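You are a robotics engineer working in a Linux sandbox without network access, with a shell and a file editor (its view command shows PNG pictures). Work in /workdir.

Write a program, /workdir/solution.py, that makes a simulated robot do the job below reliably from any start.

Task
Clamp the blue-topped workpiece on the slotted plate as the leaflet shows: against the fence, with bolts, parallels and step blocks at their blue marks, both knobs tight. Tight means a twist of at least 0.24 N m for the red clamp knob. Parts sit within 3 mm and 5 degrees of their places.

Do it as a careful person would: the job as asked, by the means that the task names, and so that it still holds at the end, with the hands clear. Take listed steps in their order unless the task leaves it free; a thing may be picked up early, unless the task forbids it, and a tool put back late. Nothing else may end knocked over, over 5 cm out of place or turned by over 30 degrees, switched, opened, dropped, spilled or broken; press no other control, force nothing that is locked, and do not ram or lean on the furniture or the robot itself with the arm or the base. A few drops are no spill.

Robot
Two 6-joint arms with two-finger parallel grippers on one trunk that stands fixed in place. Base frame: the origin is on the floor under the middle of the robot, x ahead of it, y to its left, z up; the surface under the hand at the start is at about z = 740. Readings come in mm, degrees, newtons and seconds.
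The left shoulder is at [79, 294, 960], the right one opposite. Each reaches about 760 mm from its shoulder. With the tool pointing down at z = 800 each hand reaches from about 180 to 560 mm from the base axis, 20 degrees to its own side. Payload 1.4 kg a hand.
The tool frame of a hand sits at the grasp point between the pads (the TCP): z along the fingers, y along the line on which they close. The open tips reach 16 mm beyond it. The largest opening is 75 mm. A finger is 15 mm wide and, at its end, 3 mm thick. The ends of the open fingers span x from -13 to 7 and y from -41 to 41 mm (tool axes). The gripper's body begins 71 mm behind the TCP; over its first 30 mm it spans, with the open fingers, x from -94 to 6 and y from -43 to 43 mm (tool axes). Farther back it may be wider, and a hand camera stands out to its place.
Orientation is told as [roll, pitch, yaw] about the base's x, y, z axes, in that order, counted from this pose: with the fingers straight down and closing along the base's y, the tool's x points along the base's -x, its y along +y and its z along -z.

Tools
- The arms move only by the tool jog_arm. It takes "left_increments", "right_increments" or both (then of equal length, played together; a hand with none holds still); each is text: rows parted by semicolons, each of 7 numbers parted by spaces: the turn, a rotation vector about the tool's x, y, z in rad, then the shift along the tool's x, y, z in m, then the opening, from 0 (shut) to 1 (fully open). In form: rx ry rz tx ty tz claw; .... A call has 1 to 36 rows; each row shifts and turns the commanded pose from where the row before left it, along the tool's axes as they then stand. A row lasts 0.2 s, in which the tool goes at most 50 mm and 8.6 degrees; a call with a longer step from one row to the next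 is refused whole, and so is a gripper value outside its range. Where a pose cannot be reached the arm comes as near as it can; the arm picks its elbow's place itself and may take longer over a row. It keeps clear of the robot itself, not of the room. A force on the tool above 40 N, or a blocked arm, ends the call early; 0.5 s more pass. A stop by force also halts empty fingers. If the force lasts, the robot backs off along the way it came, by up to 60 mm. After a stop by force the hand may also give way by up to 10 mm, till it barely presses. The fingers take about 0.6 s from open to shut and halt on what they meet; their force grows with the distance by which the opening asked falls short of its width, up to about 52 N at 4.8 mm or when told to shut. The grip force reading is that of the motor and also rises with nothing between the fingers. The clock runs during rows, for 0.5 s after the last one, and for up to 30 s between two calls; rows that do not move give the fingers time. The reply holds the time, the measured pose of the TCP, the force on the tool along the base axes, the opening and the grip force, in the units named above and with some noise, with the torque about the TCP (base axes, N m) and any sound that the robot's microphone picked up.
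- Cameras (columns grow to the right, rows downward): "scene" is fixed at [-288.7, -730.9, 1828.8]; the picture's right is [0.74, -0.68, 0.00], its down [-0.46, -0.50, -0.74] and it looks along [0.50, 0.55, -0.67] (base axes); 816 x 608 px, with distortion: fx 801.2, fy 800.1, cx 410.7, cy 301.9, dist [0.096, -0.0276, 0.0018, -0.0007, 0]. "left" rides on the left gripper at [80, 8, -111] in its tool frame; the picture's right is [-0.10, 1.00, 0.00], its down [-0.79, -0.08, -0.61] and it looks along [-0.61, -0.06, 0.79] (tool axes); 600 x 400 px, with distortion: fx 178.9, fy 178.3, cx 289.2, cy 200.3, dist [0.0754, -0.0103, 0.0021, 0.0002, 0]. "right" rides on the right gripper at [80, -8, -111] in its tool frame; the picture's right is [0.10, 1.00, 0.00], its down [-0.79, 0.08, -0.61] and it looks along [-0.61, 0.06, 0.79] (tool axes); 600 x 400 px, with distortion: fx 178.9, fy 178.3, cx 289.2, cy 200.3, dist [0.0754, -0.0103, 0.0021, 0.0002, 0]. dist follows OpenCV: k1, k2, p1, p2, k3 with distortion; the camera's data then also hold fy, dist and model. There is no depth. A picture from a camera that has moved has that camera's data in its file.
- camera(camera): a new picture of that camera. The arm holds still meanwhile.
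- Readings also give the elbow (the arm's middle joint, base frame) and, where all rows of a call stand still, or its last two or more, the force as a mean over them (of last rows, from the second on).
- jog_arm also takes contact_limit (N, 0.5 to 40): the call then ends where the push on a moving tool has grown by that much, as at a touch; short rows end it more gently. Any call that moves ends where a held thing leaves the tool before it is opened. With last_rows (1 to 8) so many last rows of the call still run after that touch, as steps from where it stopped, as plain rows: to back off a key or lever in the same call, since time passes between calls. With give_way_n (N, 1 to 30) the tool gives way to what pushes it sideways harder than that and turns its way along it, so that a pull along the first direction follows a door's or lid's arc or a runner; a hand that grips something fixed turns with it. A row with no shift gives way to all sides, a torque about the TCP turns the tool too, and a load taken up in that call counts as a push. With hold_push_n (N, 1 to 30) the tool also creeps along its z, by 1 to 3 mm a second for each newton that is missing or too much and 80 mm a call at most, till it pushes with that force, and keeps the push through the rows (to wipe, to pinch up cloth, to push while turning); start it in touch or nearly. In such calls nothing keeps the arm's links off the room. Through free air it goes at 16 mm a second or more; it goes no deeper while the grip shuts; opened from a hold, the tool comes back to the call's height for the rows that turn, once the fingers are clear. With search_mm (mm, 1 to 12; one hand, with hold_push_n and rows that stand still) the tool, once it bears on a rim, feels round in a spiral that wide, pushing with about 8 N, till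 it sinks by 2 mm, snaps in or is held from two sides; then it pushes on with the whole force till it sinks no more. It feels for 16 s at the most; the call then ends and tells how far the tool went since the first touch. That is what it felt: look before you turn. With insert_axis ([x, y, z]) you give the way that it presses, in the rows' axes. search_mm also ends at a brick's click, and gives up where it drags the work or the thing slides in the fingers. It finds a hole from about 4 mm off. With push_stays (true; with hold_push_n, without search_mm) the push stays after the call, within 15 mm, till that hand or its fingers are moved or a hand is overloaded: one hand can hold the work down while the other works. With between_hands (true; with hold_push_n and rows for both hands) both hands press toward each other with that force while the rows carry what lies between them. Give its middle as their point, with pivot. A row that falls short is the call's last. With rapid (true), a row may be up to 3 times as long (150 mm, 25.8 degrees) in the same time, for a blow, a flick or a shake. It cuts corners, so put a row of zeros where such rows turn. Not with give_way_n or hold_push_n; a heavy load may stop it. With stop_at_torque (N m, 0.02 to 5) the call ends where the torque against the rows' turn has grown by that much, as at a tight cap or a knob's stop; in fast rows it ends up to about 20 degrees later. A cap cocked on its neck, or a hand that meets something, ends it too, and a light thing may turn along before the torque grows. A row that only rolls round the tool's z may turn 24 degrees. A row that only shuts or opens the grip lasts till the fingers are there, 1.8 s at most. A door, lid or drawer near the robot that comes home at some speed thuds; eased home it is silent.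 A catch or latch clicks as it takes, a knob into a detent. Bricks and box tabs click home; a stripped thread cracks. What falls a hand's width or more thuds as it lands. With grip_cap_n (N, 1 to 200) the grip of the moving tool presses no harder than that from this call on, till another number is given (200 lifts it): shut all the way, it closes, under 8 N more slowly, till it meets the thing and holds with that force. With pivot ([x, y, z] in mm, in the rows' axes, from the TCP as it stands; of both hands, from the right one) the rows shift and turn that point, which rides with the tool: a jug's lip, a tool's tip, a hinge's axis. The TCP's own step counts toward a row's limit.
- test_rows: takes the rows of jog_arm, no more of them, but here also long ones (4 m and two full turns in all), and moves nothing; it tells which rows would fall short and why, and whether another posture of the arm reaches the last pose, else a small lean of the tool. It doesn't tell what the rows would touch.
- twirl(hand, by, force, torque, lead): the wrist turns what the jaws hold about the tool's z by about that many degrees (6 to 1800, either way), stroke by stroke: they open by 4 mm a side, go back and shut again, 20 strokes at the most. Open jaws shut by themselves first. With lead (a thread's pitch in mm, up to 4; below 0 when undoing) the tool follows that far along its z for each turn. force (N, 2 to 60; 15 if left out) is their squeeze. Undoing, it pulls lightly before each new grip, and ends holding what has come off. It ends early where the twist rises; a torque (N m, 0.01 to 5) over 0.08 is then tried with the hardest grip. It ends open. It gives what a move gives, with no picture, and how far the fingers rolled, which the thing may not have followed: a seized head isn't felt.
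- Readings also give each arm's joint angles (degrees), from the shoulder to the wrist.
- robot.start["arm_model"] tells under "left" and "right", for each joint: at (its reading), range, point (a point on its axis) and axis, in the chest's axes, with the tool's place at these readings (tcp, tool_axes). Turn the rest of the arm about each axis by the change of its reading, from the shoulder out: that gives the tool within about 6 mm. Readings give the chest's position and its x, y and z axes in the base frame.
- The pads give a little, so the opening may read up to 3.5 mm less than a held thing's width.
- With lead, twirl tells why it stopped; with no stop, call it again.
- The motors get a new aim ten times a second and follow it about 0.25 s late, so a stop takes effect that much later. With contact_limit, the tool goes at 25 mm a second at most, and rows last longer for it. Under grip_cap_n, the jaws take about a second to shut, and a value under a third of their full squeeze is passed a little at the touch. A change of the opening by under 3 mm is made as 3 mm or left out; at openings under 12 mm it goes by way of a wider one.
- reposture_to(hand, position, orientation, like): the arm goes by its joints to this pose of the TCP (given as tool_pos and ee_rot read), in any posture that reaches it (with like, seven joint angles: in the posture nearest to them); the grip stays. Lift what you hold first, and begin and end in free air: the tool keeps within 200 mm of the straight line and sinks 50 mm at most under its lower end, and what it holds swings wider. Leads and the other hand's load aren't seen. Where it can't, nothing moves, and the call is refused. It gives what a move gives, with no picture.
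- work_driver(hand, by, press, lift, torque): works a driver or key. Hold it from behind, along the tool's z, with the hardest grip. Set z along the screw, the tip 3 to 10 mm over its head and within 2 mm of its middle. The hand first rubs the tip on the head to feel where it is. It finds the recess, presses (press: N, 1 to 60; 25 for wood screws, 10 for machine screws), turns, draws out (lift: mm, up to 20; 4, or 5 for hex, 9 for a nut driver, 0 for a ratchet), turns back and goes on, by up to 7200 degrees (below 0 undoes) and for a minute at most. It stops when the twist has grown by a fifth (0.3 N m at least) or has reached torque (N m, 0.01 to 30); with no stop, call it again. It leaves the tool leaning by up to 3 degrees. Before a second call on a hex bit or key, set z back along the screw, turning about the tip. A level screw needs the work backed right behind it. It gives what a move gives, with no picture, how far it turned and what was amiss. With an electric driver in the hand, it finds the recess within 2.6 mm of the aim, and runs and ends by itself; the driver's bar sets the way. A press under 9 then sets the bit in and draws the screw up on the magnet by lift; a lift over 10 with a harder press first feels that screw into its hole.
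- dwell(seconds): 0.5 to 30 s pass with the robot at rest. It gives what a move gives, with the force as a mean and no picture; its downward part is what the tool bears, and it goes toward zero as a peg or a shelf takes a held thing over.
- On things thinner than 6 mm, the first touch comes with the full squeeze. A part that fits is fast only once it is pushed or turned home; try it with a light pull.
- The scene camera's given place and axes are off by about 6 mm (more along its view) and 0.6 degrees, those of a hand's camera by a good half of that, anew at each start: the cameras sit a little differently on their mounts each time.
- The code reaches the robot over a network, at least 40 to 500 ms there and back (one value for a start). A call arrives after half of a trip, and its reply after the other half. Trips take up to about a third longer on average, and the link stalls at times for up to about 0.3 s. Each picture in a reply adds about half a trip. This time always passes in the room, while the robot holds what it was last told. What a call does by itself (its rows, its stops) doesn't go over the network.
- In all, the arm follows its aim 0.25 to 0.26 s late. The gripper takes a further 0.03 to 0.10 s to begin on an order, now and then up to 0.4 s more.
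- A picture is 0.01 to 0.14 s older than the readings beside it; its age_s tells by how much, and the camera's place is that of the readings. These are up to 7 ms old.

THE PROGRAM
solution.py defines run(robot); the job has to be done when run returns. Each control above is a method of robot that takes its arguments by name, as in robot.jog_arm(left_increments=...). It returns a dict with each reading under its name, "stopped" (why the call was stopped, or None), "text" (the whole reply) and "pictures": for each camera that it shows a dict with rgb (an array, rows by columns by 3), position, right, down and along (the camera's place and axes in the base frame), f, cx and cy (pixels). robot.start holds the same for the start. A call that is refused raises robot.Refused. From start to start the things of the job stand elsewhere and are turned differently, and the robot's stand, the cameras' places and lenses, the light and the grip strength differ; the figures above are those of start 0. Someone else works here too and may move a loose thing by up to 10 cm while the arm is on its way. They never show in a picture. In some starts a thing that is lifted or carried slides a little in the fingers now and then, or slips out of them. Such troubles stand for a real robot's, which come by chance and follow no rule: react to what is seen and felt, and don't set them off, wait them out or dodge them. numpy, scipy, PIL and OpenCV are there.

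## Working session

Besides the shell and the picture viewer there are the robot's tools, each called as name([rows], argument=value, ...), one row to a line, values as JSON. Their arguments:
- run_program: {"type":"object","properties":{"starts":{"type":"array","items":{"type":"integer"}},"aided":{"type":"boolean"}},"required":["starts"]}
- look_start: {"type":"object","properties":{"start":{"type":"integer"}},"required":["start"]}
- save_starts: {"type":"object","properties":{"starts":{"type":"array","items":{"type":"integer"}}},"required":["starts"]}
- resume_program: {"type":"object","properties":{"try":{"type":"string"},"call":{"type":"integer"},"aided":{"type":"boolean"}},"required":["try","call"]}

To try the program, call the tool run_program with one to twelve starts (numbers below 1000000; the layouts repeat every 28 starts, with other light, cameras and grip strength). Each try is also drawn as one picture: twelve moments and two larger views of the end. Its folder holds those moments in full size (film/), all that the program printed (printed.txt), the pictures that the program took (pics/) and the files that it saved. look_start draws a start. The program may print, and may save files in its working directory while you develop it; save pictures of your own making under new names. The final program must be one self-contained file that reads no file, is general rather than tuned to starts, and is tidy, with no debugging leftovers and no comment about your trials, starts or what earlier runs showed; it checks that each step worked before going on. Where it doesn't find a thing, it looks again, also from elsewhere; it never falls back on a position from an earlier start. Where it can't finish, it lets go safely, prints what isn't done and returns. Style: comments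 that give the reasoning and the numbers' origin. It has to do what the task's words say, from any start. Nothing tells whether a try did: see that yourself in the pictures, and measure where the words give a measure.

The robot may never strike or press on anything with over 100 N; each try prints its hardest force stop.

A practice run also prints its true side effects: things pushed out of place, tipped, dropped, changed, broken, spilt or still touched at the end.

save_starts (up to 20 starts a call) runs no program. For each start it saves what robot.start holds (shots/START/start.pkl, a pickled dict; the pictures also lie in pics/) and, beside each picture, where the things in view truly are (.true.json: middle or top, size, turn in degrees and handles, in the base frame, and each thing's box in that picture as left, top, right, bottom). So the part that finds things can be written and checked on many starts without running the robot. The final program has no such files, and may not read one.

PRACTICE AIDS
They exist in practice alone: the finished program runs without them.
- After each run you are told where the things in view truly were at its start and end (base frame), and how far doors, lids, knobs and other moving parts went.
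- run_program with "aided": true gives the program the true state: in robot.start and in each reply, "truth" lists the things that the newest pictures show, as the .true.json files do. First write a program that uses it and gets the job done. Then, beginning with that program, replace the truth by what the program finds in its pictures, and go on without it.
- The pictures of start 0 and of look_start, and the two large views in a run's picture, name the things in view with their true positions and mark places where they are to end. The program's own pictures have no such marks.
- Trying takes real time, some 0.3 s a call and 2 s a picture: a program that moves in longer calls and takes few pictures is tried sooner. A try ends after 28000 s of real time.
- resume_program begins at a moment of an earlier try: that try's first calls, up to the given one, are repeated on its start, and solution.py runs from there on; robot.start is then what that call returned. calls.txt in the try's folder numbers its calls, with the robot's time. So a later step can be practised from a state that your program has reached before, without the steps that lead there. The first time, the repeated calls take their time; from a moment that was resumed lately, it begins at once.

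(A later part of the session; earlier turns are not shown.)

```bash
cd /workdir; for s in 7 3 12 16; do echo == $s; grep -E "^(DONE|PRINT|  !!|Traceback)" runs/025_start$s/dbg.txt | cut -c1-130; done
```

```text
== 7
DONE bolt 1 (0.5 43.3 -13.5 yaw 90.0 tilt 0.0) call 108 t=171 cpu 27
DONE bolt -1 (0.2 -43.8 -13.5 yaw -90.0 tilt 0.0) call 224 t=313 cpu 31
DONE fence 0 (31.8 -0.1 -10.1 yaw -90.3 tilt 0.0) call 254 t=352 cpu 34
DONE parallel -1 (-11.5 -18.8 -0.0 yaw 89.7 tilt 0.0) call 293 t=418 cpu 37
DONE parallel 1 (-10.5 20.1 0.0 yaw 89.7 tilt 0.0) call 329 t=472 cpu 40
DONE workpiece 0 (-0.0 0.0 16.0 yaw 89.7 tilt 0.1) call 400 t=575 cpu 44
PRINT Mishap: a step block is not where it was expected. t=638
DONE step block -1 (0.2 -77.6 -0.2 yaw -89.6 tilt 0.0) call 446 t=656 cpu 49
PRINT Mishap: the fingers did not get down round a step block. t=691
  !! send left [-0.03 -1.94  4.73 -2.6   0.56 -0.06] [ -1.97  72.22  28.21  78.71  68.6  -87.21] [] [-8.2, -0.6, -2.6] t=727
PRINT Mishap: a step block is 3.0 mm off its place. t=758
DONE step block 1 (1.2 101.8 22.4 yaw 40.5 tilt 90.0) call 554 t=816 cpu 59
DONE strap -1 (-0.2 -54.3 36.0 yaw -89.7 tilt 0.1) call 685 t=990 cpu 68
DONE strap 1 (-0.0 55.9 36.0 yaw 89.4 tilt 0.0) call 736 t=1059 cpu 72
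PRINT Mishap: a washer is not where it was expected. t=1104
DONE washer -1 (0.1 -44.2 45.4 yaw -0.4 tilt 0.0) call 770 t=1112 cpu 75
PRINT Mishap: a washer is not where it was expected. t=1184
  !! MISHAP the right arm was stopped (stopped in row 22 (right hand): the held thing left the tool; the commanded pose is now the
PRINT Mishap: the right arm was stopped (stopped in row 22 (right hand): the held thing left the tool; the commanded pose is now t
PRINT Mishap: a washer is not where it was expected. t=1417
  !! send left [-0.03  0.66 -4.3   1.74  0.77 -0.08] [11.41 70.26 35.45 75.66 61.4  85.19] [] [-6.1, 1.1, 1.7] t=1476
PRINT Mishap: a washer was not found. t=1559
PRINT Mishap: a washer was not found. t=1750
  !! MISHAP the right arm was stopped (stopped in row 10 (right hand): the held thing left the tool; the commanded pose is now the
PRINT Mishap: the right arm was stopped (stopped in row 10 (right hand): the held thing left the tool; the commanded pose is now t
PRINT Stopping: a washer could not be put in its place. t=1801
PRINT Not done: washer not placed, knob not placed, knob not placed. t=1806
== 3
PRINT Mishap: a bolt met something before it was down. t=164
DONE bolt 1 (-0.3 43.5 -13.5 yaw -90.0 tilt 0.0) call 177 t=280 cpu 31
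DONE bolt -1 (0.1 -42.4 -13.5 yaw -90.0 tilt 0.0) call 228 t=358 cpu 34
PRINT Mishap: a fence does not go all the way down. t=427
DONE fence 0 (31.8 0.9 -10.0 yaw 90.0 tilt 0.0) call 328 t=501 cpu 41
DONE parallel -1 (-10.3 -19.3 0.0 yaw 90.1 tilt 0.0) call 362 t=566 cpu 44
DONE parallel 1 (-12.6 19.7 -0.0 yaw 90.8 tilt 0.0) call 418 t=648 cpu 47
PRINT Mishap: a workpiece is 2.2 mm off its place. t=746
DONE workpiece 0 (0.6 -0.2 16.0 yaw 89.7 tilt 0.1) call 521 t=811 cpu 54
DONE step block -1 (-0.8 -77.5 -0.1 yaw -89.7 tilt 0.0) call 551 t=869 cpu 57
DONE step block 1 (-0.6 100.9 22.5 yaw 157.4 tilt 90.0) call 610 t=965 cpu 64
DONE strap -1 (0.4 -53.2 36.0 yaw -89.6 tilt 0.0) call 685 t=1072 cpu 68
PRINT Mishap: a strap is not where it was expected. t=1091
DONE strap 1 (0.9 54.2 36.0 yaw 90.4 tilt 0.0) call 774 t=1213 cpu 81
DONE washer -1 (0.6 -42.0 46.0 yaw 90.0 tilt 0.0) call 806 t=1267 cpu 84
DONE washer 1 (-0.0 44.4 46.0 yaw 90.0 tilt 0.0) call 862 t=1352 cpu 87
PRINT Mishap: a knob is not where it was expected. t=1382
PRINT Mishap: a knob is not where it was expected. t=1412
PRINT Mishap: a knob is not where it was expected. t=1442
PRINT Mishap: a knob is not where it was expected. t=1471
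PRINT Mishap: a knob is not where it was expected. t=1502
PRINT Mishap: a knob is not where it was expected. t=1531
PRINT Stopping: a knob could not be put in its place. t=1531
PRINT Not done: knob not placed, knob not placed. t=1539
== 12
DONE bolt 1 (0.4 42.8 -13.5 yaw 89.9 tilt 0.0) call 131 t=229 cpu 29
DONE bolt -1 (-0.3 -44.0 -13.5 yaw 89.8 tilt 0.0) call 211 t=350 cpu 33
  !! MISHAP the right arm was stopped (stopped in row 7 (right hand): the held thing left the tool; the commanded pose is now the 
PRINT Mishap: the right arm was stopped (stopped in row 7 (right hand): the held thing left the tool; the commanded pose is now th
DONE fence 0 (31.5 -0.1 -10.1 yaw -90.5 tilt 0.0) call 396 t=688 cpu 54
PRINT Mishap: a parallel met something before it was down. t=771
DONE parallel -1 (-13.0 -21.2 -0.0 yaw 90.1 tilt 0.1) call 500 t=861 cpu 60
DONE parallel 1 (-10.9 20.7 -0.0 yaw 88.5 tilt 0.0) call 554 t=950 cpu 62
DONE workpiece 0 (-0.2 0.2 15.9 yaw 89.9 tilt 0.1) call 597 t=1038 cpu 66
  !! send right [ 0.33 -0.18  1.12  4.01 -0.27 -0.53] [ 15.4   51.66  74.47  56.18  90.72 101.58] [] [-7.0, -1.0, 0.6] t=1129
  !! send right [ 0.34 -0.18  1.13  5.18 -0.44 -0.65] [ 15.41  51.67  74.48  56.11  90.81 101.59] [] [-8.3, -2.1, 0.8] t=1131
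  !! send right [ 0.33 -0.17  1.16  6.29 -0.56 -0.86] [ 15.39  51.67  74.51  56.03  90.89 101.51] [] [-2.8, -0.2, 1.6] t=1132
  !! send right [ 0.33 -0.17  1.14  7.42 -0.7  -0.92] [ 15.39  51.67  74.49  56.    90.9  101.58] [] [-3.8, -0.2, 2.5] t=1133
  !! send right [ 0.33 -0.17  1.15  8.46 -0.86 -1.12] [ 15.39  51.67  74.5   55.92  90.9  101.51] [] [-4.8, -0.3, 3.3] t=1134
  !! send right [ 0.33 -0.16  1.15  9.51 -1.   -1.25] [ 15.39  51.69  74.49  55.91  90.9  101.51] [] [-6.9, -1.8, 3.8] t=1136
  !! send right [ 0.33 -0.17  1.15 10.78 -1.17 -1.49] [ 15.39  51.67  74.49  55.81  90.9  101.41] [] [-3.7, -0.6, 4.2] t=1138
  !! send right [ 0.31 -0.19  1.23 11.89 -1.49 -1.77] [ 15.37  51.65  74.58  55.7   90.92 101.38] [] [-3.3, -1.1, 4.7] t=1139
  !! send right [ 0.35 -0.2   1.25 12.96 -1.74 -1.99] [ 15.41  51.65  74.6   55.58  90.99 101.41] [] [-6.7, -1.6, 5.1] t=1140
  !! send right [ 0.35 -0.19  1.26 13.99 -1.96 -2.25] [ 15.41  51.66  74.61  55.49  90.99 101.39] [] [-9.4, -2.6, 4.6] t=1142
  !! send right [ 0.35 -0.22  1.3  14.98 -2.18 -2.49] [ 15.42  51.62  74.65  55.44  91.   101.39] [] [-6.4, -1.9, 6.1] t=1143
  !! send right [ 0.34 -0.21  1.34 15.93 -2.39 -2.71] [ 15.4   51.63  74.68  55.36  91.   101.41] [] [-3.4, -1.1, 6.8] t=1144
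  !! send right [ 0.34 -0.21  1.35 16.84 -2.61 -2.94] [ 15.41  51.64  74.7   55.28  91.   101.41] [] [-5.3, -1.8, 7.9] t=1145
  !! send right [ 0.35 -0.24  1.42 18.01 -2.84 -3.15] [ 15.41  51.6   74.76  55.16  91.   101.41] [] [-7.2, -2.7, 6.6] t=1147
  !! send right [ 0.35 -0.24  1.44 19.01 -3.22 -3.43] [ 15.41  51.61  74.78  55.08  91.01 101.41] [] [-8.8, -2.4, 6.8] t=1148
  !! send right [ 0.38 -0.27  1.48 19.97 -3.53 -3.62] [ 15.44  51.57  74.83  55.    91.08 101.49] [] [-7.1, -2.2, 9.0] t=1150
  !! send right [ 0.38 -0.45  1.84 20.56 -3.82 -3.87] [ 15.44  51.39  75.19  54.59  91.09 101.49] [] [-6.0, -3.0, 8.5] t=1151
  !! send right [ 0.4  -0.41  1.77 21.52 -4.08 -4.11] [ 15.46  51.43  75.12  54.6   91.11 101.5 ] [] [-13.9, -3.6, 8.1] t=1152
  !! send right [ 0.4  -0.41  1.76 22.41 -4.32 -4.35] [ 15.46  51.43  75.1   54.59  91.11 101.5 ] [] [-13.3, -3.5, 8.9] t=1154
  !! send right [ 0.44 -0.46  1.84 23.19 -4.48 -4.48] [ 15.5   51.39  75.18  54.49  91.2  101.61] [] [-9.8, -2.6, 9.9] t=1155
  !! MISHAP the right arm was stopped (stopped in row 2 (right hand): the arm was blocked; the commanded pose is now the measured 
PRINT Mishap: the right arm was stopped (stopped in row 2 (right hand): the arm was blocked; the commanded pose is now the measure
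  !! send right [ 0.11 -0.02  0.08 -1.23  0.31  0.  ] [ 15.73  51.2   75.49  55.98  90.29 101.11] ['stops so far: 1'] [1.0, 0.6, -
  !! send right [ 0.02  1.91  1.19  0.52  0.05 -0.58] [ 15.5   46.58  67.    49.6   93.9  104.02] ['stops so far: 1'] [3.9, 2.2, -
  !! send right [-0.32 -3.55 -1.93  4.91  0.02  0.02] [30.54 40.12 89.32 28.92 94.21 60.51] ['stops so far: 1'] [-4.1, -2.7, 13.0]
PRINT Mishap: the right arm fell short of its aim. t=1170
  !! send right [-0.13 -0.16 -0.1   0.22 -0.11 -0.01] [30.41 39.96 89.22 29.13 94.1  60.5 ] ['stops so far: 1'] [-0.8, -0.2, 0.8] 
  !! MISHAP the right arm was stopped (stopped in row 10 (right hand): the arm was blocked (hand on something outside); the comman
PRINT Mishap: the right arm was stopped (stopped in row 10 (right hand): the arm was blocked (hand on something outside); the comm
  !! send right [ 0.07  0.11  0.27  0.58  0.11 -0.07] [30.61 39.73 89.41 28.6  96.01 61.62] ['stops so far: 2'] [0.2, 0.7, -0.7] t
  !! MISHAP the right arm was stopped (stopped in row 9 (right hand): the arm was blocked (hand on something outside); the command
PRINT Mishap: the right arm was stopped (stopped in row 9 (right hand): the arm was blocked (hand on something outside); the comma
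  !! send right [ 0.03  0.17  0.18  0.49 -0.01 -0.11] [30.67 39.66 88.5  29.7  98.71 62.38] ['stops so far: 3'] [-0.2, 0.2, -0.8] 
  !! MISHAP the right arm was stopped (stopped in row 9 (right hand): the arm was blocked (hand on something outside); the command
PRINT Mishap: the right arm was stopped (stopped in row 9 (right hand): the arm was blocked (hand on something outside); the comma
  !! send right [ 0.03  0.1   0.2   0.49  0.02 -0.01] [ 30.71  39.74  87.29  30.77 101.8   62.72] ['stops so far: 4'] [0.9, 0.5, -
  !! send right [ 0.12  2.28  0.72  3.2  -0.12 -0.85] [ 30.62  38.49  83.09  19.29 105.2   65.41] ['stops so far: 4'] [3.1, 2.8, -
  !! send right [-0.17 -3.63 -1.58  5.74  0.73  0.21] [30.98 40.01 89.74 30.02 94.89 60.6 ] ['stops so far: 4'] [-1.7, -1.4, 14.1]
PRINT Mishap: the right arm fell short of its aim. t=1196
PRINT Stopping: a step block could not be put in its place. t=1196
  !! send right [-0.09 -0.32  0.35 -0.23 -0.09 -0.27] [30.89 39.7  90.09 29.79 94.79 60.32] ['stops so far: 4'] [-0.1, 0.9, 1.7] t
  !! send right [ 0.02  2.86  3.04 10.84 -1.75 -2.07] [30.72 39.58 89.61 24.01 96.58 61.82] ['stops so far: 4'] [-6.7, -4.6, -4.9]
  !! send right [-0.08 -3.62 -1.53  5.3   0.75  0.01] [30.93 40.02 89.8  29.6  94.9  60.39] ['stops so far: 4'] [-4.1, -1.9, 15.1]
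  !! send right [-0.07 -0.15 -0.08  0.28  0.01 -0.09] [30.86 39.86 89.72 29.88 94.91 60.3 ] ['stops so far: 4'] [-1.4, -1.3, 0.9] 
  !! send right [ 0.19  2.83  3.12 11.13 -1.64 -1.69] [30.86 39.74 89.31 24.4  96.81 62.18] ['stops so far: 4'] [-7.9, -3.8, -6.4]
  !! send right [ 0.11 -3.35 -1.52  6.01  0.66  0.21] [31.28 40.29 89.81 30.31 94.81 60.59] ['stops so far: 4'] [-4.0, -1.4, 13.3]
  !! send right [ 0.01 -0.18  0.    0.19 -0.01 -0.09] [31.29 40.1  89.81 30.5  94.8  60.49] ['stops so far: 4'] [-0.6, 0.2, 0.7] t
  !! send right [ 0.18  2.77  3.07 10.52 -1.32 -1.37] [31.29 39.89 89.38 24.39 97.01 62.69] ['stops so far: 4'] [-6.9, -5.3, -4.6]
  !! send right [ 0.52 -3.3  -1.4   4.62  0.16 -0.07] [31.49 40.34 89.94 28.93 94.31 60.3 ] ['stops so far: 4'] [-2.5, -0.7, 13.1]
PRINT Not done: step block not placed, step block not placed, strap not placed, strap not placed, washer not placed, washer not pl
== 16
DONE bolt 1 (-0.1 43.0 -13.5 yaw 89.9 tilt 0.0) call 118 t=224 cpu 27
DONE bolt -1 (-0.6 -44.0 -13.5 yaw 90.0 tilt 0.0) call 182 t=331 cpu 30
DONE fence 0 (31.6 0.8 -10.0 yaw -89.7 tilt 0.0) call 229 t=406 cpu 33
DONE parallel -1 (-11.0 -19.6 0.0 yaw 89.9 tilt 0.0) call 257 t=470 cpu 36
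PRINT Mishap: a parallel met something before it was down. t=531
DONE parallel 1 (-11.2 20.0 0.0 yaw 89.8 tilt 0.0) call 340 t=628 cpu 41
DONE workpiece 0 (0.2 0.9 16.0 yaw 89.8 tilt 0.2) call 385 t=717 cpu 45
PRINT Mishap: a step block is 2.0 mm off its place. t=860
DONE step block -1 (1.6 -100.1 22.7 yaw -80.0 tilt 90.1) call 466 t=879 cpu 54
  !! send left [ 0.68 -0.75  1.53  4.95 -0.99  0.52] [ 33.66  35.31 114.35 -14.08 115.32  22.2 ] [] [-9.4, 3.2, 3.1] t=932
  !! send left [ 0.72 -0.74  1.51  6.64 -1.51  0.42] [ 33.7   35.32 114.33 -14.09 115.4   22.1 ] [] [-9.5, 3.6, 4.4] t=934
  !! send left [ 0.73 -0.73  1.59  8.02 -2.08  0.13] [ 33.71  35.33 114.41 -14.4  115.39  21.81] [] [-9.5, 3.0, 6.5] t=935
  !! send left [ 0.81 -0.7   1.58  9.54 -2.43 -0.44] [ 33.79  35.36 114.4  -14.49 115.6   21.89] [] [-9.1, 2.8, 5.1] t=936
  !! send left [ 1.   -0.64  1.6  10.86 -2.44 -0.6 ] [ 33.98  35.42 114.42 -14.69 116.1   21.91] [] [-9.4, 1.9, 6.4] t=938
  !! send left [ 1.01 -0.61  1.79 11.77 -2.67 -0.9 ] [ 33.99  35.45 114.6  -15.19 116.09  21.81] [] [-10.5, 2.7, 7.4] t=939
  !! send left [ 1.13 -0.57  1.84 12.79 -2.59 -1.01] [ 34.11  35.49 114.65 -15.42 116.41  21.89] [] [-11.5, 3.4, 7.3] t=940
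  !! send left [ 1.24 -0.55  2.08 13.68 -2.76 -1.28] [ 34.22  35.51 114.9  -16.01 116.69  21.89] [] [-10.4, 2.8, 6.2] t=942
  !! send left [ 1.61 -0.52  2.41 14.04 -1.78 -1.57] [ 34.19  35.54 115.23 -16.78 116.7   21.89] [] [-13.4, 2.3, 6.7] t=944
  !! send left [ 1.92 -0.54  2.56 14.69 -1.47 -1.79] [ 34.11  35.52 115.38 -17.11 116.49  21.9 ] [] [-15.8, 1.7, 7.9] t=945
  !! send left [ 1.87 -0.5   2.58 15.63 -2.36 -1.6 ] [ 34.06  35.56 115.4  -17.3  116.48  22.09] [] [-14.4, 1.1, 8.0] t=947
  !! send left [ 1.85 -0.45  2.9  15.81 -2.66 -1.37] [ 34.03  35.61 115.72 -18.09 116.59  22.32] [] [-16.4, 3.8, 7.3] t=948
  !! send left [ 1.83 -0.46  3.28 15.87 -3.   -0.52] [ 34.02  35.6  116.1  -18.8  116.6   22.61] [] [-15.8, 0.7, 8.3] t=949
  !! send left [ 1.85 -0.45  3.27 16.57 -3.28 -0.16] [ 34.04  35.61 116.09 -18.81 116.69  22.69] [] [-18.5, 3.6, 8.6] t=951
  !! send left [ 2.25 -0.39  3.28 16.98 -2.3  -0.23] [ 34.04  35.67 116.1  -19.09 116.69  22.5 ] [] [-18.1, 2.9, 7.1] t=953
  !! send left [ 2.54 -0.32  3.39 16.78 -1.83 -0.19] [ 33.96  35.74 116.21 -19.68 116.68  22.4 ] [] [-17.7, 1.1, 6.6] t=954
  !! send left [ 2.46 -0.15  3.4  15.37 -1.95 -0.24] [ 33.5   35.91 116.21 -21.09 115.99  22.29] [] [-13.4, -1.9, 6.7] t=956
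  !! send left [ 2.22  0.04  3.38 12.9  -1.98  0.01] [ 33.25  36.1  116.2  -22.01 115.83  22.29] [] [-14.0, 1.9, 3.8] t=957
  !! send left [ 2.19  0.05  3.37 11.2  -1.47  0.28] [ 33.23  36.11 116.19 -22.01 115.8   22.29] [] [-16.2, 2.1, 3.6] t=958
  !! send left [ 2.14  0.05  3.37  9.5  -1.09  0.44] [ 33.18  36.11 116.19 -22.01 115.6   22.19] [] [-15.3, 1.7, 4.2] t=960
  !! send left [ 1.96  0.1   2.88  8.61 -1.05  0.47] [ 33.    36.16 115.7  -21.2  115.11  21.99] [] [-14.9, 1.6, 2.7] t=961
  !! send left [ 1.95  0.1   2.87  9.43 -1.9  -0.48] [ 32.99  36.16 115.69 -21.22 115.19  22.3 ] [] [-15.1, 0.8, 3.4] t=963
  !! send left [ 1.87  0.05  2.89  9.45 -2.26 -0.52] [ 32.91  36.11 115.7  -21.2  115.31  23.09] [] [-12.9, 1.4, 3.2] t=964
  !! send left [ 1.87  0.06  2.88  9.45 -2.41 -0.47] [ 32.91  36.12 115.7  -21.2  115.5   23.58] [] [-13.3, 0.8, 3.2] t=966
  !! send left [ 1.86  0.05  2.88  9.46 -2.57 -0.46] [ 32.9   36.11 115.7  -21.2  115.6   23.79] [] [-14.4, 1.3, 4.1] t=967
  !! send left [ 1.86  0.08  2.83  9.48 -2.76 -0.57] [ 32.9   36.14 115.65 -21.17 115.6   23.79] [] [-13.7, 1.1, 3.4] t=968
  !! send left [ 1.86  0.06  2.84  9.48 -2.93 -0.57] [ 32.89  36.13 115.65 -21.17 115.61  23.79] [] [-11.7, 0.1, 2.9] t=970
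  !! send left [ 1.92  0.05  2.82  9.56 -2.9  -0.06] [ 32.95  36.11 115.64 -21.09 115.8   24.3 ] [] [-15.8, 4.2, 2.5] t=971
  !! send left [ 1.86 -0.71  2.61  9.26 -2.69 -0.07] [ 32.9   36.42 115.43 -21.39 116.01  24.29] [] [-15.0, 2.8, 5.9] t=974
PRINT Mishap: a step block met something before it was down. t=974
  !! send left [ 1.88 -0.7   2.6   9.26 -2.61 -0.07] [ 32.92  36.43 115.41 -21.39 116.09  24.29] [] [-15.1, 2.7, 5.8] t=975
PRINT Mishap: the left arm fell short of its aim. t=984
PRINT Mishap: the left arm fell short of its aim. t=992
PRINT Mishap: the left arm fell short of its aim. t=1001
PRINT Mishap: the left arm fell short of its aim. t=1009
PRINT Mishap: the left arm fell short of its aim. t=1018
PRINT Stopping: a step block could not be put in its place. t=1018
PRINT Not done: step block not placed, strap not placed, strap not placed, washer not placed, washer not placed, knob not placed, 
```

View /workdir/runs/025_start12/film.png

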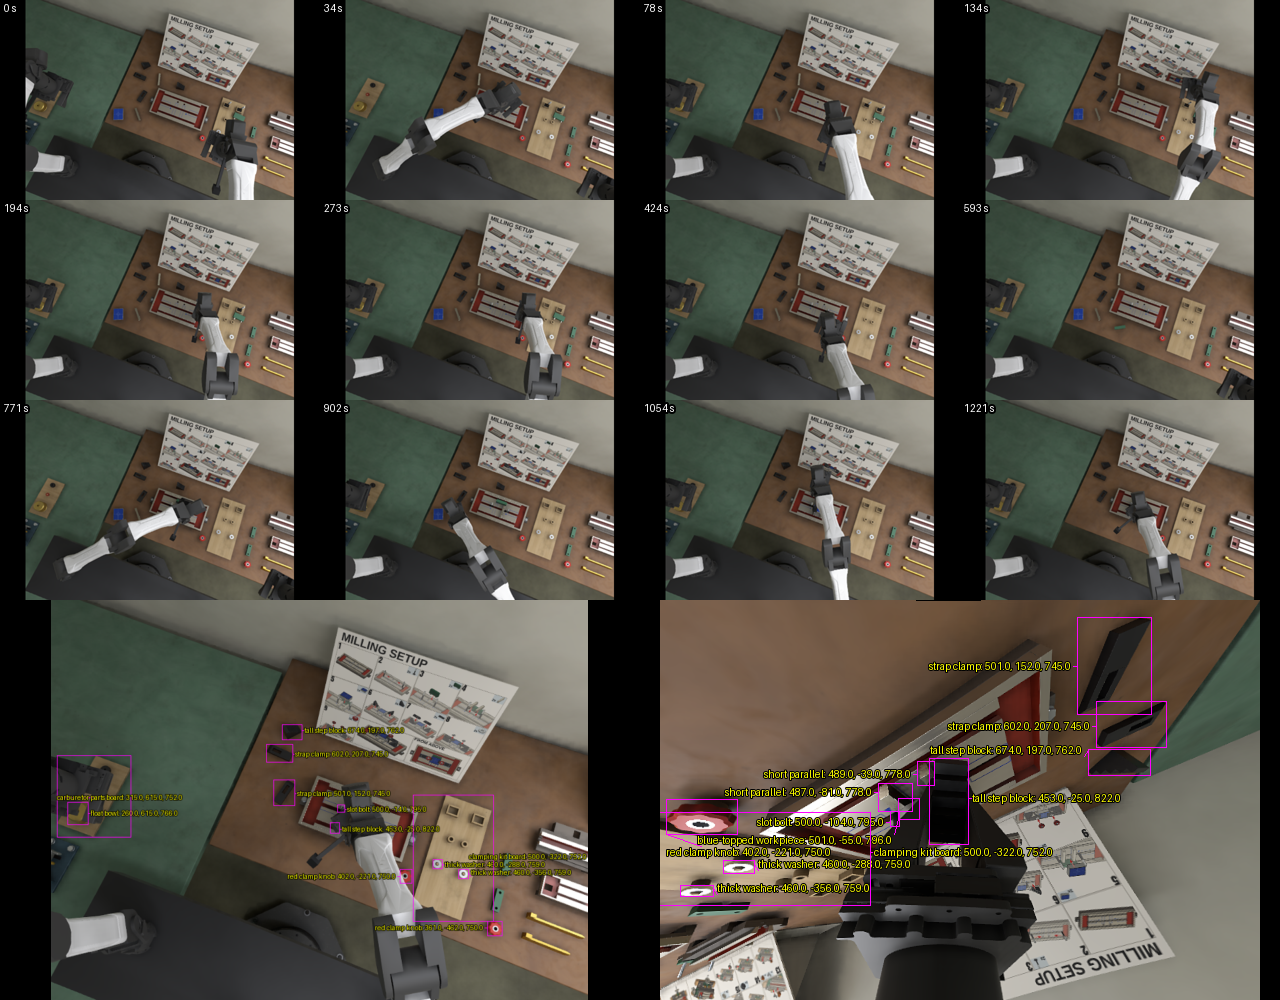

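```bash
cd /workdir; awk '/STEP step block -1/{p=1} p' runs/025_start12/dbg.txt | grep -v "!! send" | head -48 | cut -c1-190; echo; awk '/STEP step block 1/{p=1} p' runs/025_start16/dbg.txt | grep -v "!! send" | head -30 | cut -c1-190
```

```text
STEP step block -1
    snap 161 r t=1042 plate n=197 s=0.80 [-1.  -0.4 -0.  -0.1  0.2  0.1]
    snap 162 r t=1045 plate n=229 s=0.81 [-0.3  0.4  0.2  0.   0.   0.1]
   sightings step block [161, 162] 0.87+0.90 [123.  34.  -7.] | 0.73+0.25 [122.  40. -26.] | 0.55+0.21 [137.  41. -20.]
   sightings strap [161, 162] 0.58+0.29 [121.  46. -25.] | 0.44+0.34 [117.  30. -19.] | 0.25+0.15 [121.  64. -27.]
  inspect step block (123.0 33.6 -29.8 yaw 96.9 tilt 0.1) err [-0.1  0.6  0.7] yaw -0 cpu 68
 pick step block right cost 7.7 w 18 tilt 38 q [ 30.  72.  39.  34. 104.  15.] hold [  19.  -13.   43. -106. -106.   36.] to (-125.0 -10.0 -30.0 yaw 90.0 tilt 0.0)
     grip 34.0 -> 34.4
    snap 163 r t=1054 plate n=110 s=0.84 UNLOCKED
     sight c=0.85 s=0.83 n=142
   track step block (122.9 33.7 -30.2 yaw 97.4 tilt 0.1) moved [ 0.1  0.  -0.4 -0.  -0.   0.5] err [-0.1  0.6  0.3] yaw 0
    snap 164 r t=1056 plate n=114 s=0.86 UNLOCKED
     sight c=0.84 s=0.81 n=115
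   track step block (122.4 33.5 -30.5 yaw 97.4 tilt 0.2) moved [-0.1  0.5 -0.3  0.  -0.1  0.1] err [-0.6  0.5  0. ] yaw 0
     settle 0 [ 1.16  0.22  2.48  0.04 -0.19  0.09] ()
     settle 4 [-0.96 -0.42  0.42  0.14  0.26 -0.19] ()
     grip 0.0 -> 17.5
    snap 165 r t=1068 plate n=223 s=0.89 [ 1.6  0.7  0.2  0.1 -0.3 -0. ]
     load s=0.80 n=138 [-1.3 -0.2  0.  -0.3 -0.5  0.5] d2=126
     load s=0.81 n=138 [-1.8 -0.1  0.7 -0.1 -0.1  0.6] d2=140
   see_load SLID (109.5 26.7 4.1 yaw 97.4 tilt 2.9) err [-0.5  0.2  0.6] yaw 0 T3
    snap 166 r t=1073 plate n=692 s=0.73 [ 0.6 -2.6 -0.4 -0.   0.  -0.4]
     load s=0.68 n=138 [-0.1 -0.   0.1 -0.   0.1 -0.1] d2=0
     load s=0.68 n=138 [-0.4  0.   0.5  0.1  0.4 -0.1] d2=1
   see_load  (-131.7 -9.6 -16.1 yaw 90.5 tilt 1.8) err [ 0.9 -0.3  0.4] yaw 1 T2
    snap 167 r t=1076 plate n=668 s=0.68 [ 0.3  0.5  0.2  0.1 -0.1  0. ]
     load s=0.66 n=126 [-0.1 -0.2  0.1 -0.   0.2  0.3] d2=2
     load s=0.67 n=130 [-0.4 -0.1  0.4  0.2  0.5  0.4] d2=3
   see_load  (-126.7 -7.8 -27.5 yaw 90.3 tilt 0.4) err [0.4 0.2 0. ] yaw 0 T1
     settle 2 [ 0.74 -1.21 -1.91 -0.08  0.07 -0.24] ()
    snap 168 r t=1079 plate n=682 s=0.66 [ 0.2  0.  -0.   0.  -0.  -0. ]
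     load s=0.70 n=126 [-0.2 -0.2  0.1 -0.1  0.2  0.3] d2=2
     load s=0.71 n=131 [-0.5 -0.   0.6  0.2  0.5  0.4] d2=2
   see_load  (-125.3 -9.7 -28.2 yaw 90.0 tilt 0.1) err [0.6 0.3 0.3] yaw -0 T1
     settle 0 [ 0.34 -0.29 -1.83 -0.05  0.1   0.  ] ()
  approach ->0.3 (-124.7 -9.2 -29.7 yaw 90.2 tilt 0.4) F [-0.8, 0.5, 0.9]
     grip 34.1 -> 34.5
    snap 169 r t=1085 plate n=820 s=0.75 [-0.1 -0.7 -0.1 -0.1  0.  -0.1]
     sight c=0.72 s=0.63 n=141
   track step block (-124.1 -10.0 -30.0 yaw 89.7 tilt 0.0) moved [-0.8 -0.6 -0.  -0.   0.  -0.3] err [ 0.9 -0.   0.5] yaw -0
    snap 170 r t=1087 plate n=839 s=0.87 [ 0.2 -0.5 -0.2 -0.1 -0.  -0.1]
    snap 171 r t=1092 plate n=371 s=0.85 [ 0.   0.7 -0.1  0.1  0.  -0. ]
   sightings step block [170, 171] 0.87+0.85 [-124.  -10.   -8.] | 0.71+0.31 [-124.   -2.  -27.]
   sightings strap [170, 171] 0.36+0.24 [-132.    0.    5.] | 0.38+0.21 [-116.    1.  -15.] | 0.45+0.29 [-133.   -4.  -15.]
  inspect step block (-124.2 -10.2 -30.1 yaw 89.7 tilt 0.1) err [ 0.7 -0.2  0.4] yaw -0 cpu 71
 pick step block right cost 1.4 w 25 tilt 0 q [ 41.  47.  90.  43.  90. -52.] hold [ -22.   -0.   -5. -127.   -0. -127.] to (0.0 -100.7 22.5 yaw 180.0 tilt 90.0)
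     grip 41.0 -> 41.5
    snap 172 r t=1098 plate n=491 s=0.89 [ 0.   0.2 -0.1  0.   0.   0. ]

STEP step block 1
    snap 127 l t=890 plate n=0 s=0.00 UNLOCKED
    snap 128 l t=893 plate n=0 s=0.00 UNLOCKED
   sightings step block [127, 128] 0.80+0.73 [211. 272.  -8.] | 0.60+0.10 [210. 277. -25.] | 0.17+0.07 [198. 260.  -6.]
   sightings strap [127, 128] 0.53+0.25 [215. 277. -25.] | 0.32+0.23 [209. 286.   6.] | 0.34+0.16 [199. 265. -19.]
  inspect step block (211.3 271.7 -30.3 yaw 52.4 tilt 0.1) err [0.2 0.7 0.2] yaw -1 cpu 56
 pick step block left cost 7.1 w 27 tilt 53 q [ -3.  78.  38.  21.  59. -28.] hold [ 24.  -9.  24. -96. -96.  47.] to (0.0 78.2 0.0 yaw 90.0 tilt 0.0)
     grip 43.0 -> 43.6
    snap 129 l t=901 plate n=50 s=0.83 UNLOCKED
     sight c=0.59 s=0.70 n=150
   track step block (211.0 272.5 -30.7 yaw 52.8 tilt 0.1) moved [ 0.4  0.7 -0.4 -0.  -0.   0.4] err [-0.   1.4 -0.2] yaw -0
    snap 130 l t=904 plate n=64 s=0.76 UNLOCKED
     sight c=0.50 s=0.67 n=148
   track step block (211.7 272.3 -30.8 yaw 52.6 tilt 0.1) moved [ 0.3 -0.7 -0.1  0.   0.  -0.2] err [ 0.7  1.3 -0.3] yaw -0
     settle 1 [ 0.74 -0.81  1.8   0.24  0.05 -0.16] ()
     settle 3 [ 0.7  -0.56  0.03  0.08 -0.35  0.07] ()
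     grip 0.0 -> 26.4
    snap 131 l t=918 plate n=150 s=0.90 UNLOCKED
     load s=0.78 n=107 [-0.5 -0.2 -0.  -0.3 -0.2 -0.1] d2=35
     load s=0.80 n=119 [-0.5 -0.3 -0.2 -0.4 -0.6 -0.1] d2=55
   see_load SLID (196.6 272.1 -4.6 yaw 52.9 tilt 4.0) err [1.1 0.1 0.9] yaw -0 T4
    snap 132 l t=923 plate n=549 s=0.85 [ 0.6 -0.3  0.2 -0.  -0.1  0.1]
     load s=0.75 n=103 [-0.1 -0.   0.2  0.   0.1 -0.2] d2=1
     load s=0.77 n=101 [-0.3 -0.1  0.7  0.3  0.4 -0. ] d2=2
   see_load  (-12.8 79.3 59.9 yaw 89.0 tilt 3.6) err [0.4 0.6 0.3] yaw 0 T4
  push short [ 3.1 -0.8  3.9] (-7.1 79.0 3.1 yaw 90.0 tilt 1.1)
    snap 133 l t=930 plate n=402 s=0.74 [0.3 0.6 0.2 0.  0.  0.1]
     load s=0.78 n=108 [-0.   0.   0.1 -0.1  0.1 -0.1] d2=1
     load s=0.77 n=105 [-0.2 -0.   0.6 -0.   0.7 -0.2] d2=2
   see_load  (-6.4 79.4 0.4 yaw 89.7 tilt 1.4) err [ 1.   0.  -0.1] yaw -0 T2
```

```bash
cd /workdir; ls runs/025_start16/film runs/025_start12/film; awk '/snap 172 r/{p=1} p' runs/025_start12/dbg.txt | head -24 | cut -c1-170; cat ql.py; cat sv.py
```

```text
runs/025_start12/film:
00_0s.png
01_34s.png
02_78s.png
03_134s.png
04_194s.png
05_273s.png
06_424s.png
07_593s.png
08_771s.png
09_902s.png
10_1054s.png
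11_1221s.png

runs/025_start16/film:
00_0s.png
01_42s.png
02_78s.png
03_135s.png
04_190s.png
05_268s.png
06_331s.png
07_461s.png
08_637s.png
09_787s.png
10_923s.png
11_1043s.png
    snap 172 r t=1098 plate n=491 s=0.89 [ 0.   0.2 -0.1  0.   0.   0. ]
     sight c=0.88 s=0.95 n=106
   track step block (-124.4 -10.5 -30.2 yaw 89.7 tilt 0.2) moved [-0.3  0.2 -0.  -0.  -0.  -0. ] err [ 0.5 -0.5  0.3] yaw -0
    snap 173 r t=1100 plate n=438 s=0.87 [ 0.2  0.5  0.2  0.  -0.   0. ]
     sight c=0.89 s=0.94 n=106
   track step block (-124.4 -10.2 -30.2 yaw 89.7 tilt 0.2) moved [ 0.3 -0.  -0.  -0.  -0.   0. ] err [ 0.5 -0.2  0.3] yaw -0
     settle 1 [-0.27 -0.79 -0.08  0.33  0.18  0.07] ()
     settle 1 [ 1.07 -0.47  0.36  0.34 -0.19 -0.26] ()
     grip 0.0 -> 24.8
    snap 174 r t=1110 plate n=474 s=0.87 [-0.3 -0.4  0.1 -0.1  0.1 -0. ]
     load s=0.67 n=106 [-0.1 -0.   0.1 -0.2  0.9  0.2] d2=2
     load s=0.67 n=106 [-0.3  0.   0.5 -0.3  2.   0. ] d2=7
   see_load  (-124.5 13.0 40.5 yaw -117.1 tilt 88.8) err [ 0.4  0.5 -0. ] yaw -0 T1
    snap 175 r t=1118 plate n=415 s=0.92 [ 0.9  0.5  0.   0.2 -0.1 -0.2]
     load s=0.68 n=106 [ 0.   0.   0.2 -0.  -0.3 -0. ] d2=1
     load s=0.68 n=106 [ 0.1  0.   0.2 -0.  -1.2 -0. ] d2=2
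   see_load  (-4.4 -101.6 93.9 yaw -123.2 tilt 91.0) err [-0.5 -0.1  0.5] yaw 0 T2
  push short [2.9 0.  3.4] (-6.9 -100.7 26.1 yaw -132.3 tilt 90.3)
    snap 176 r t=1126 plate n=315 s=0.85 [ 0.9 -0.2  0.2  0.1 -0.1 -0.1]
     load s=0.65 n=81 [ 0.1  0.1  0.1 -0.  -0.2  0. ] d2=1
     load s=0.64 n=77 [-0.2  0.   0.4 -0.  -1.   0. ] d2=2
   see_load  (-7.3 -102.1 22.8 yaw -179.5 tilt 90.0) err [-0.2 -0.6 -0.2] yaw -0 T1
  !! send right [ 0.33 -0.18  1.12  4.01 -0.27 -0.53] [ 15.4   51.66  74.47  56.18  90.72 101.58] [] [-7.0, -1.0, 0.6] t=1129
  !! send right [ 0.34 -0.18  1.13  5.18 -0.44 -0.65] [ 15.41  51.67  74.48  56.11  90.81 101.59] [] [-8.3, -2.1, 0.8] t=1131
# ql.py run t0 t1 : fingertip position (approx, by the nearest snap's calibration), joint lag, force, torque
from dev import *
L=pickle.load(open(f'/workdir/runs/{sys.argv[1]}/log.pkl','rb'));Q=L['q']
T=[float(l.split()[1]) for l in open(f'/workdir/runs/{sys.argv[1]}/calls.txt')]
for r in Q[(Q[:,0]>=float(sys.argv[2]))&(Q[:,0]<=float(sys.argv[3]))]:
    side=int(r[1]);s=min((s for s in L['snaps'] if (s['name']=='left')==(side>0)),key=lambda s:abs(s['q']-r[8:14]).max()+abs(T[min(s['call'],len(T))-1]-r[0])/50)
    m=Calibration(side);m.state[:6]=untwist(s['base']@m.ROUGH_PLATE);m.state[6:12]=backward(inv(s['base'])@s['tool'],side)-s['q']-m.error(s['q'],0,m.state*np.r_[np.ones(6),np.zeros(6),np.ones(21)])
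    t=m.tool(r[8:14]);c=m.tool(r[2:8])
    print('%.0f'%r[0],'tip',(t@[0,0,16,1])[:3].round(1),'lag',(r[2:8]-r[8:14]).round(1),'F',r[14:17].round(0),'T',r[17:20],'w %.1f f %.0f'%tuple(r[20:22]))
# usage: sv.py run half what n...   what: kind name (zoom on the nearest known thing/load), overlays all known things
from dev import *
run,half,what=sys.argv[1],float(sys.argv[2]),sys.argv[3]
L,get=runviews(run);ims=[]
for n in map(int,sys.argv[4:]):
    v=get(n);s=v.info;items=[(KIND[k].solid,p) for k,p in s['things'] if p is not None]
    if s['load']: items.append((KIND[s['load']].solid,s['tool']@s['hold']))
    c=[KIND[k].middle(p) for k,p in s['things'] if p is not None and k.startswith(what)]
    if what=='load': p=KIND[s['load']].middle(s['tool']@s['hold'])
    elif what=='tcp': p=s['tool'][:3,3]
    elif ',' in what: p=np.array(eval(what),float)
    else: p=min(c,key=lambda m:norm(m-s['tool'][:3,3]))
    if half==0: ims.append(full(v));continue
    ims+=[label(zoom(v,p,half,380)[0],n),over(v,p,half,items,380,items)]
tile(ims,4 if half else 3)
```

View /workdir/runs/025_start16/film.png

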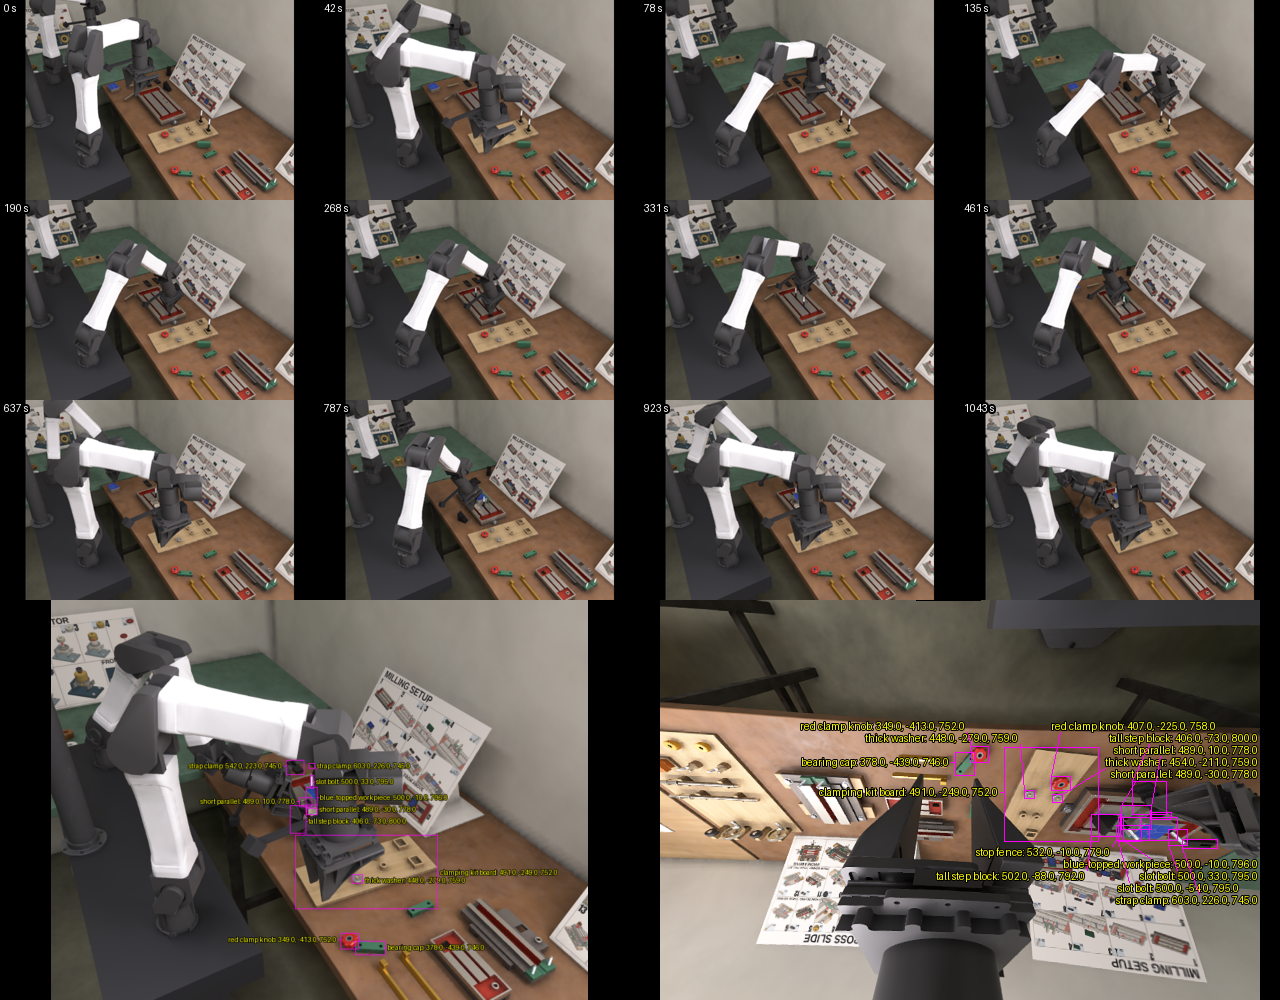

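```bash
cd /workdir; export OMP_NUM_THREADS=1; python ql.py 025_start12 1100 1132 | cut -c1-150; echo; python ql.py 025_start16 912 934 | cut -c1-150
```

```text
1102 tip [-123.5  -10.2   20.9] lag [ 0.2  0.8 -0.6 -0.5  0.3 -0.2] F [-4. -3.  1.] T [ 0.03  0.05 -0.03] w 41.5 f 0
1105 tip [-123.1   -9.7  -28.2] lag [-0.1  0.6  0.4 -0.7 -0.3 -0.2] F [-2. -1.  2.] T [-0.08  0.03 -0.05] w 41.5 f 0
1106 tip [-124.1  -11.9  -29.5] lag [ 0.   0.8 -0.   0.2  0.2  0.3] F [0. 0. 1.] T [-0.02  0.02 -0.03] w 41.5 f 0
1107 tip [-123.9  -11.7  -29.5] lag [-0.   0.8 -0.   0.2  0.1  0.3] F [-1.  0.  2.] T [0.04 0.02 0.  ] w 24.8 f 55
1110 tip [-124.5  -10.4   19.4] lag [-0.1 -1.8 -0.5  0.5  0.3  0.1] F [-0. -1. -5.] T [ 0.01 -0.03  0.06] w 24.8 f 55
1118 tip [ -4.1 -81.1  72.2] lag [-0.3 -0.1  0.9 -1.1 -0.3  0.3] F [-1. -0. -1.] T [0.   0.01 0.02] w 24.8 f 55
1125 tip [ -7.1 -80.5   4.2] lag [-0.3  0.2 -0.4 -0.3 -0.9  0.3] F [-2.  0. -1.] T [-0.07  0.06  0.01] w 24.8 f 55
1126 tip [ -7.  -81.2   1.2] lag [-0.4  0.4 -1.5 -0.6 -0.5 -0.2] F [-8. -2. -1.] T [-0.05 -0.08 -0.06] w 24.8 f 55
1128 tip [ -7.7 -80.8   1.6] lag [-0.4  0.2 -1.2 -2.7 -0.1  0.1] F [-4. -1.  0.] T [-0.03  0.07 -0.03] w 24.8 f 55
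1129 tip [ -7.5 -80.7   1.4] lag [-0.3  0.2 -1.1 -4.   0.3  0.5] F [-7. -1.  1.] T [ 0.   -0.02  0.02] w 24.8 f 55
1131 tip [ -7.2 -80.9   1.3] lag [-0.3  0.2 -1.1 -5.2  0.4  0.7] F [-8. -2.  1.] T [ 0.05 -0.02 -0.01] w 24.8 f 55
1132 tip [ -7.  -81.2   1.1] lag [-0.3  0.2 -1.2 -6.3  0.6  0.9] F [-3. -0.  2.] T [ 0.03  0.16 -0.03] w 24.8 f 55

912 tip [222.8 273.8  -6.5] lag [-0.   1.2 -1.3  0.  -0.1 -0.3] F [-9. -1.  1.] T [-0.03  0.07  0.  ] w 43.6 f 0
914 tip [223.  274.   -6.4] lag [-0.   1.2 -1.3  0.  -0.1 -0.3] F [-7. -0.  2.] T [ 0.07  0.   -0.01] w 26.4 f 52
918 tip [209.3 274.7  18.7] lag [-0.  -1.8 -2.8 -0.3 -0.5 -0.3] F [ 0. -0. -5.] T [-0.05 -0.03 -0.07] w 26.4 f 52
923 tip [-4.7 87.2 83.4] lag [-0.  -0.  -0.3 -2.1  0.8  0.2] F [ 1. -1.  0.] T [ 0.05  0.12 -0.08] w 26.4 f 52
928 tip [-0.5 87.1 26.4] lag [-0.3  0.1 -0.2 -2.5  0.7  0. ] F [ 1. -1.  0.] T [ 0.1   0.1  -0.02] w 26.4 f 52
930 tip [ 0.9 87.8 24.2] lag [-0.7  0.8 -1.6 -3.3 -0.1 -0.6] F [-6.  3.  1.] T [-0.2   0.02  0.  ] w 26.4 f 52
932 tip [ 1.3 87.9 24.3] lag [-0.7  0.8 -1.5 -4.9  1.  -0.5] F [-9.  3.  3.] T [-0.13  0.12  0.04] w 26.4 f 52
934 tip [ 1.4 87.8 24.4] lag [-0.7  0.7 -1.5 -6.6  1.5 -0.4] F [-10.   4.   4.] T [-0.18  0.24 -0.1 ] w 26.4 f 52
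```

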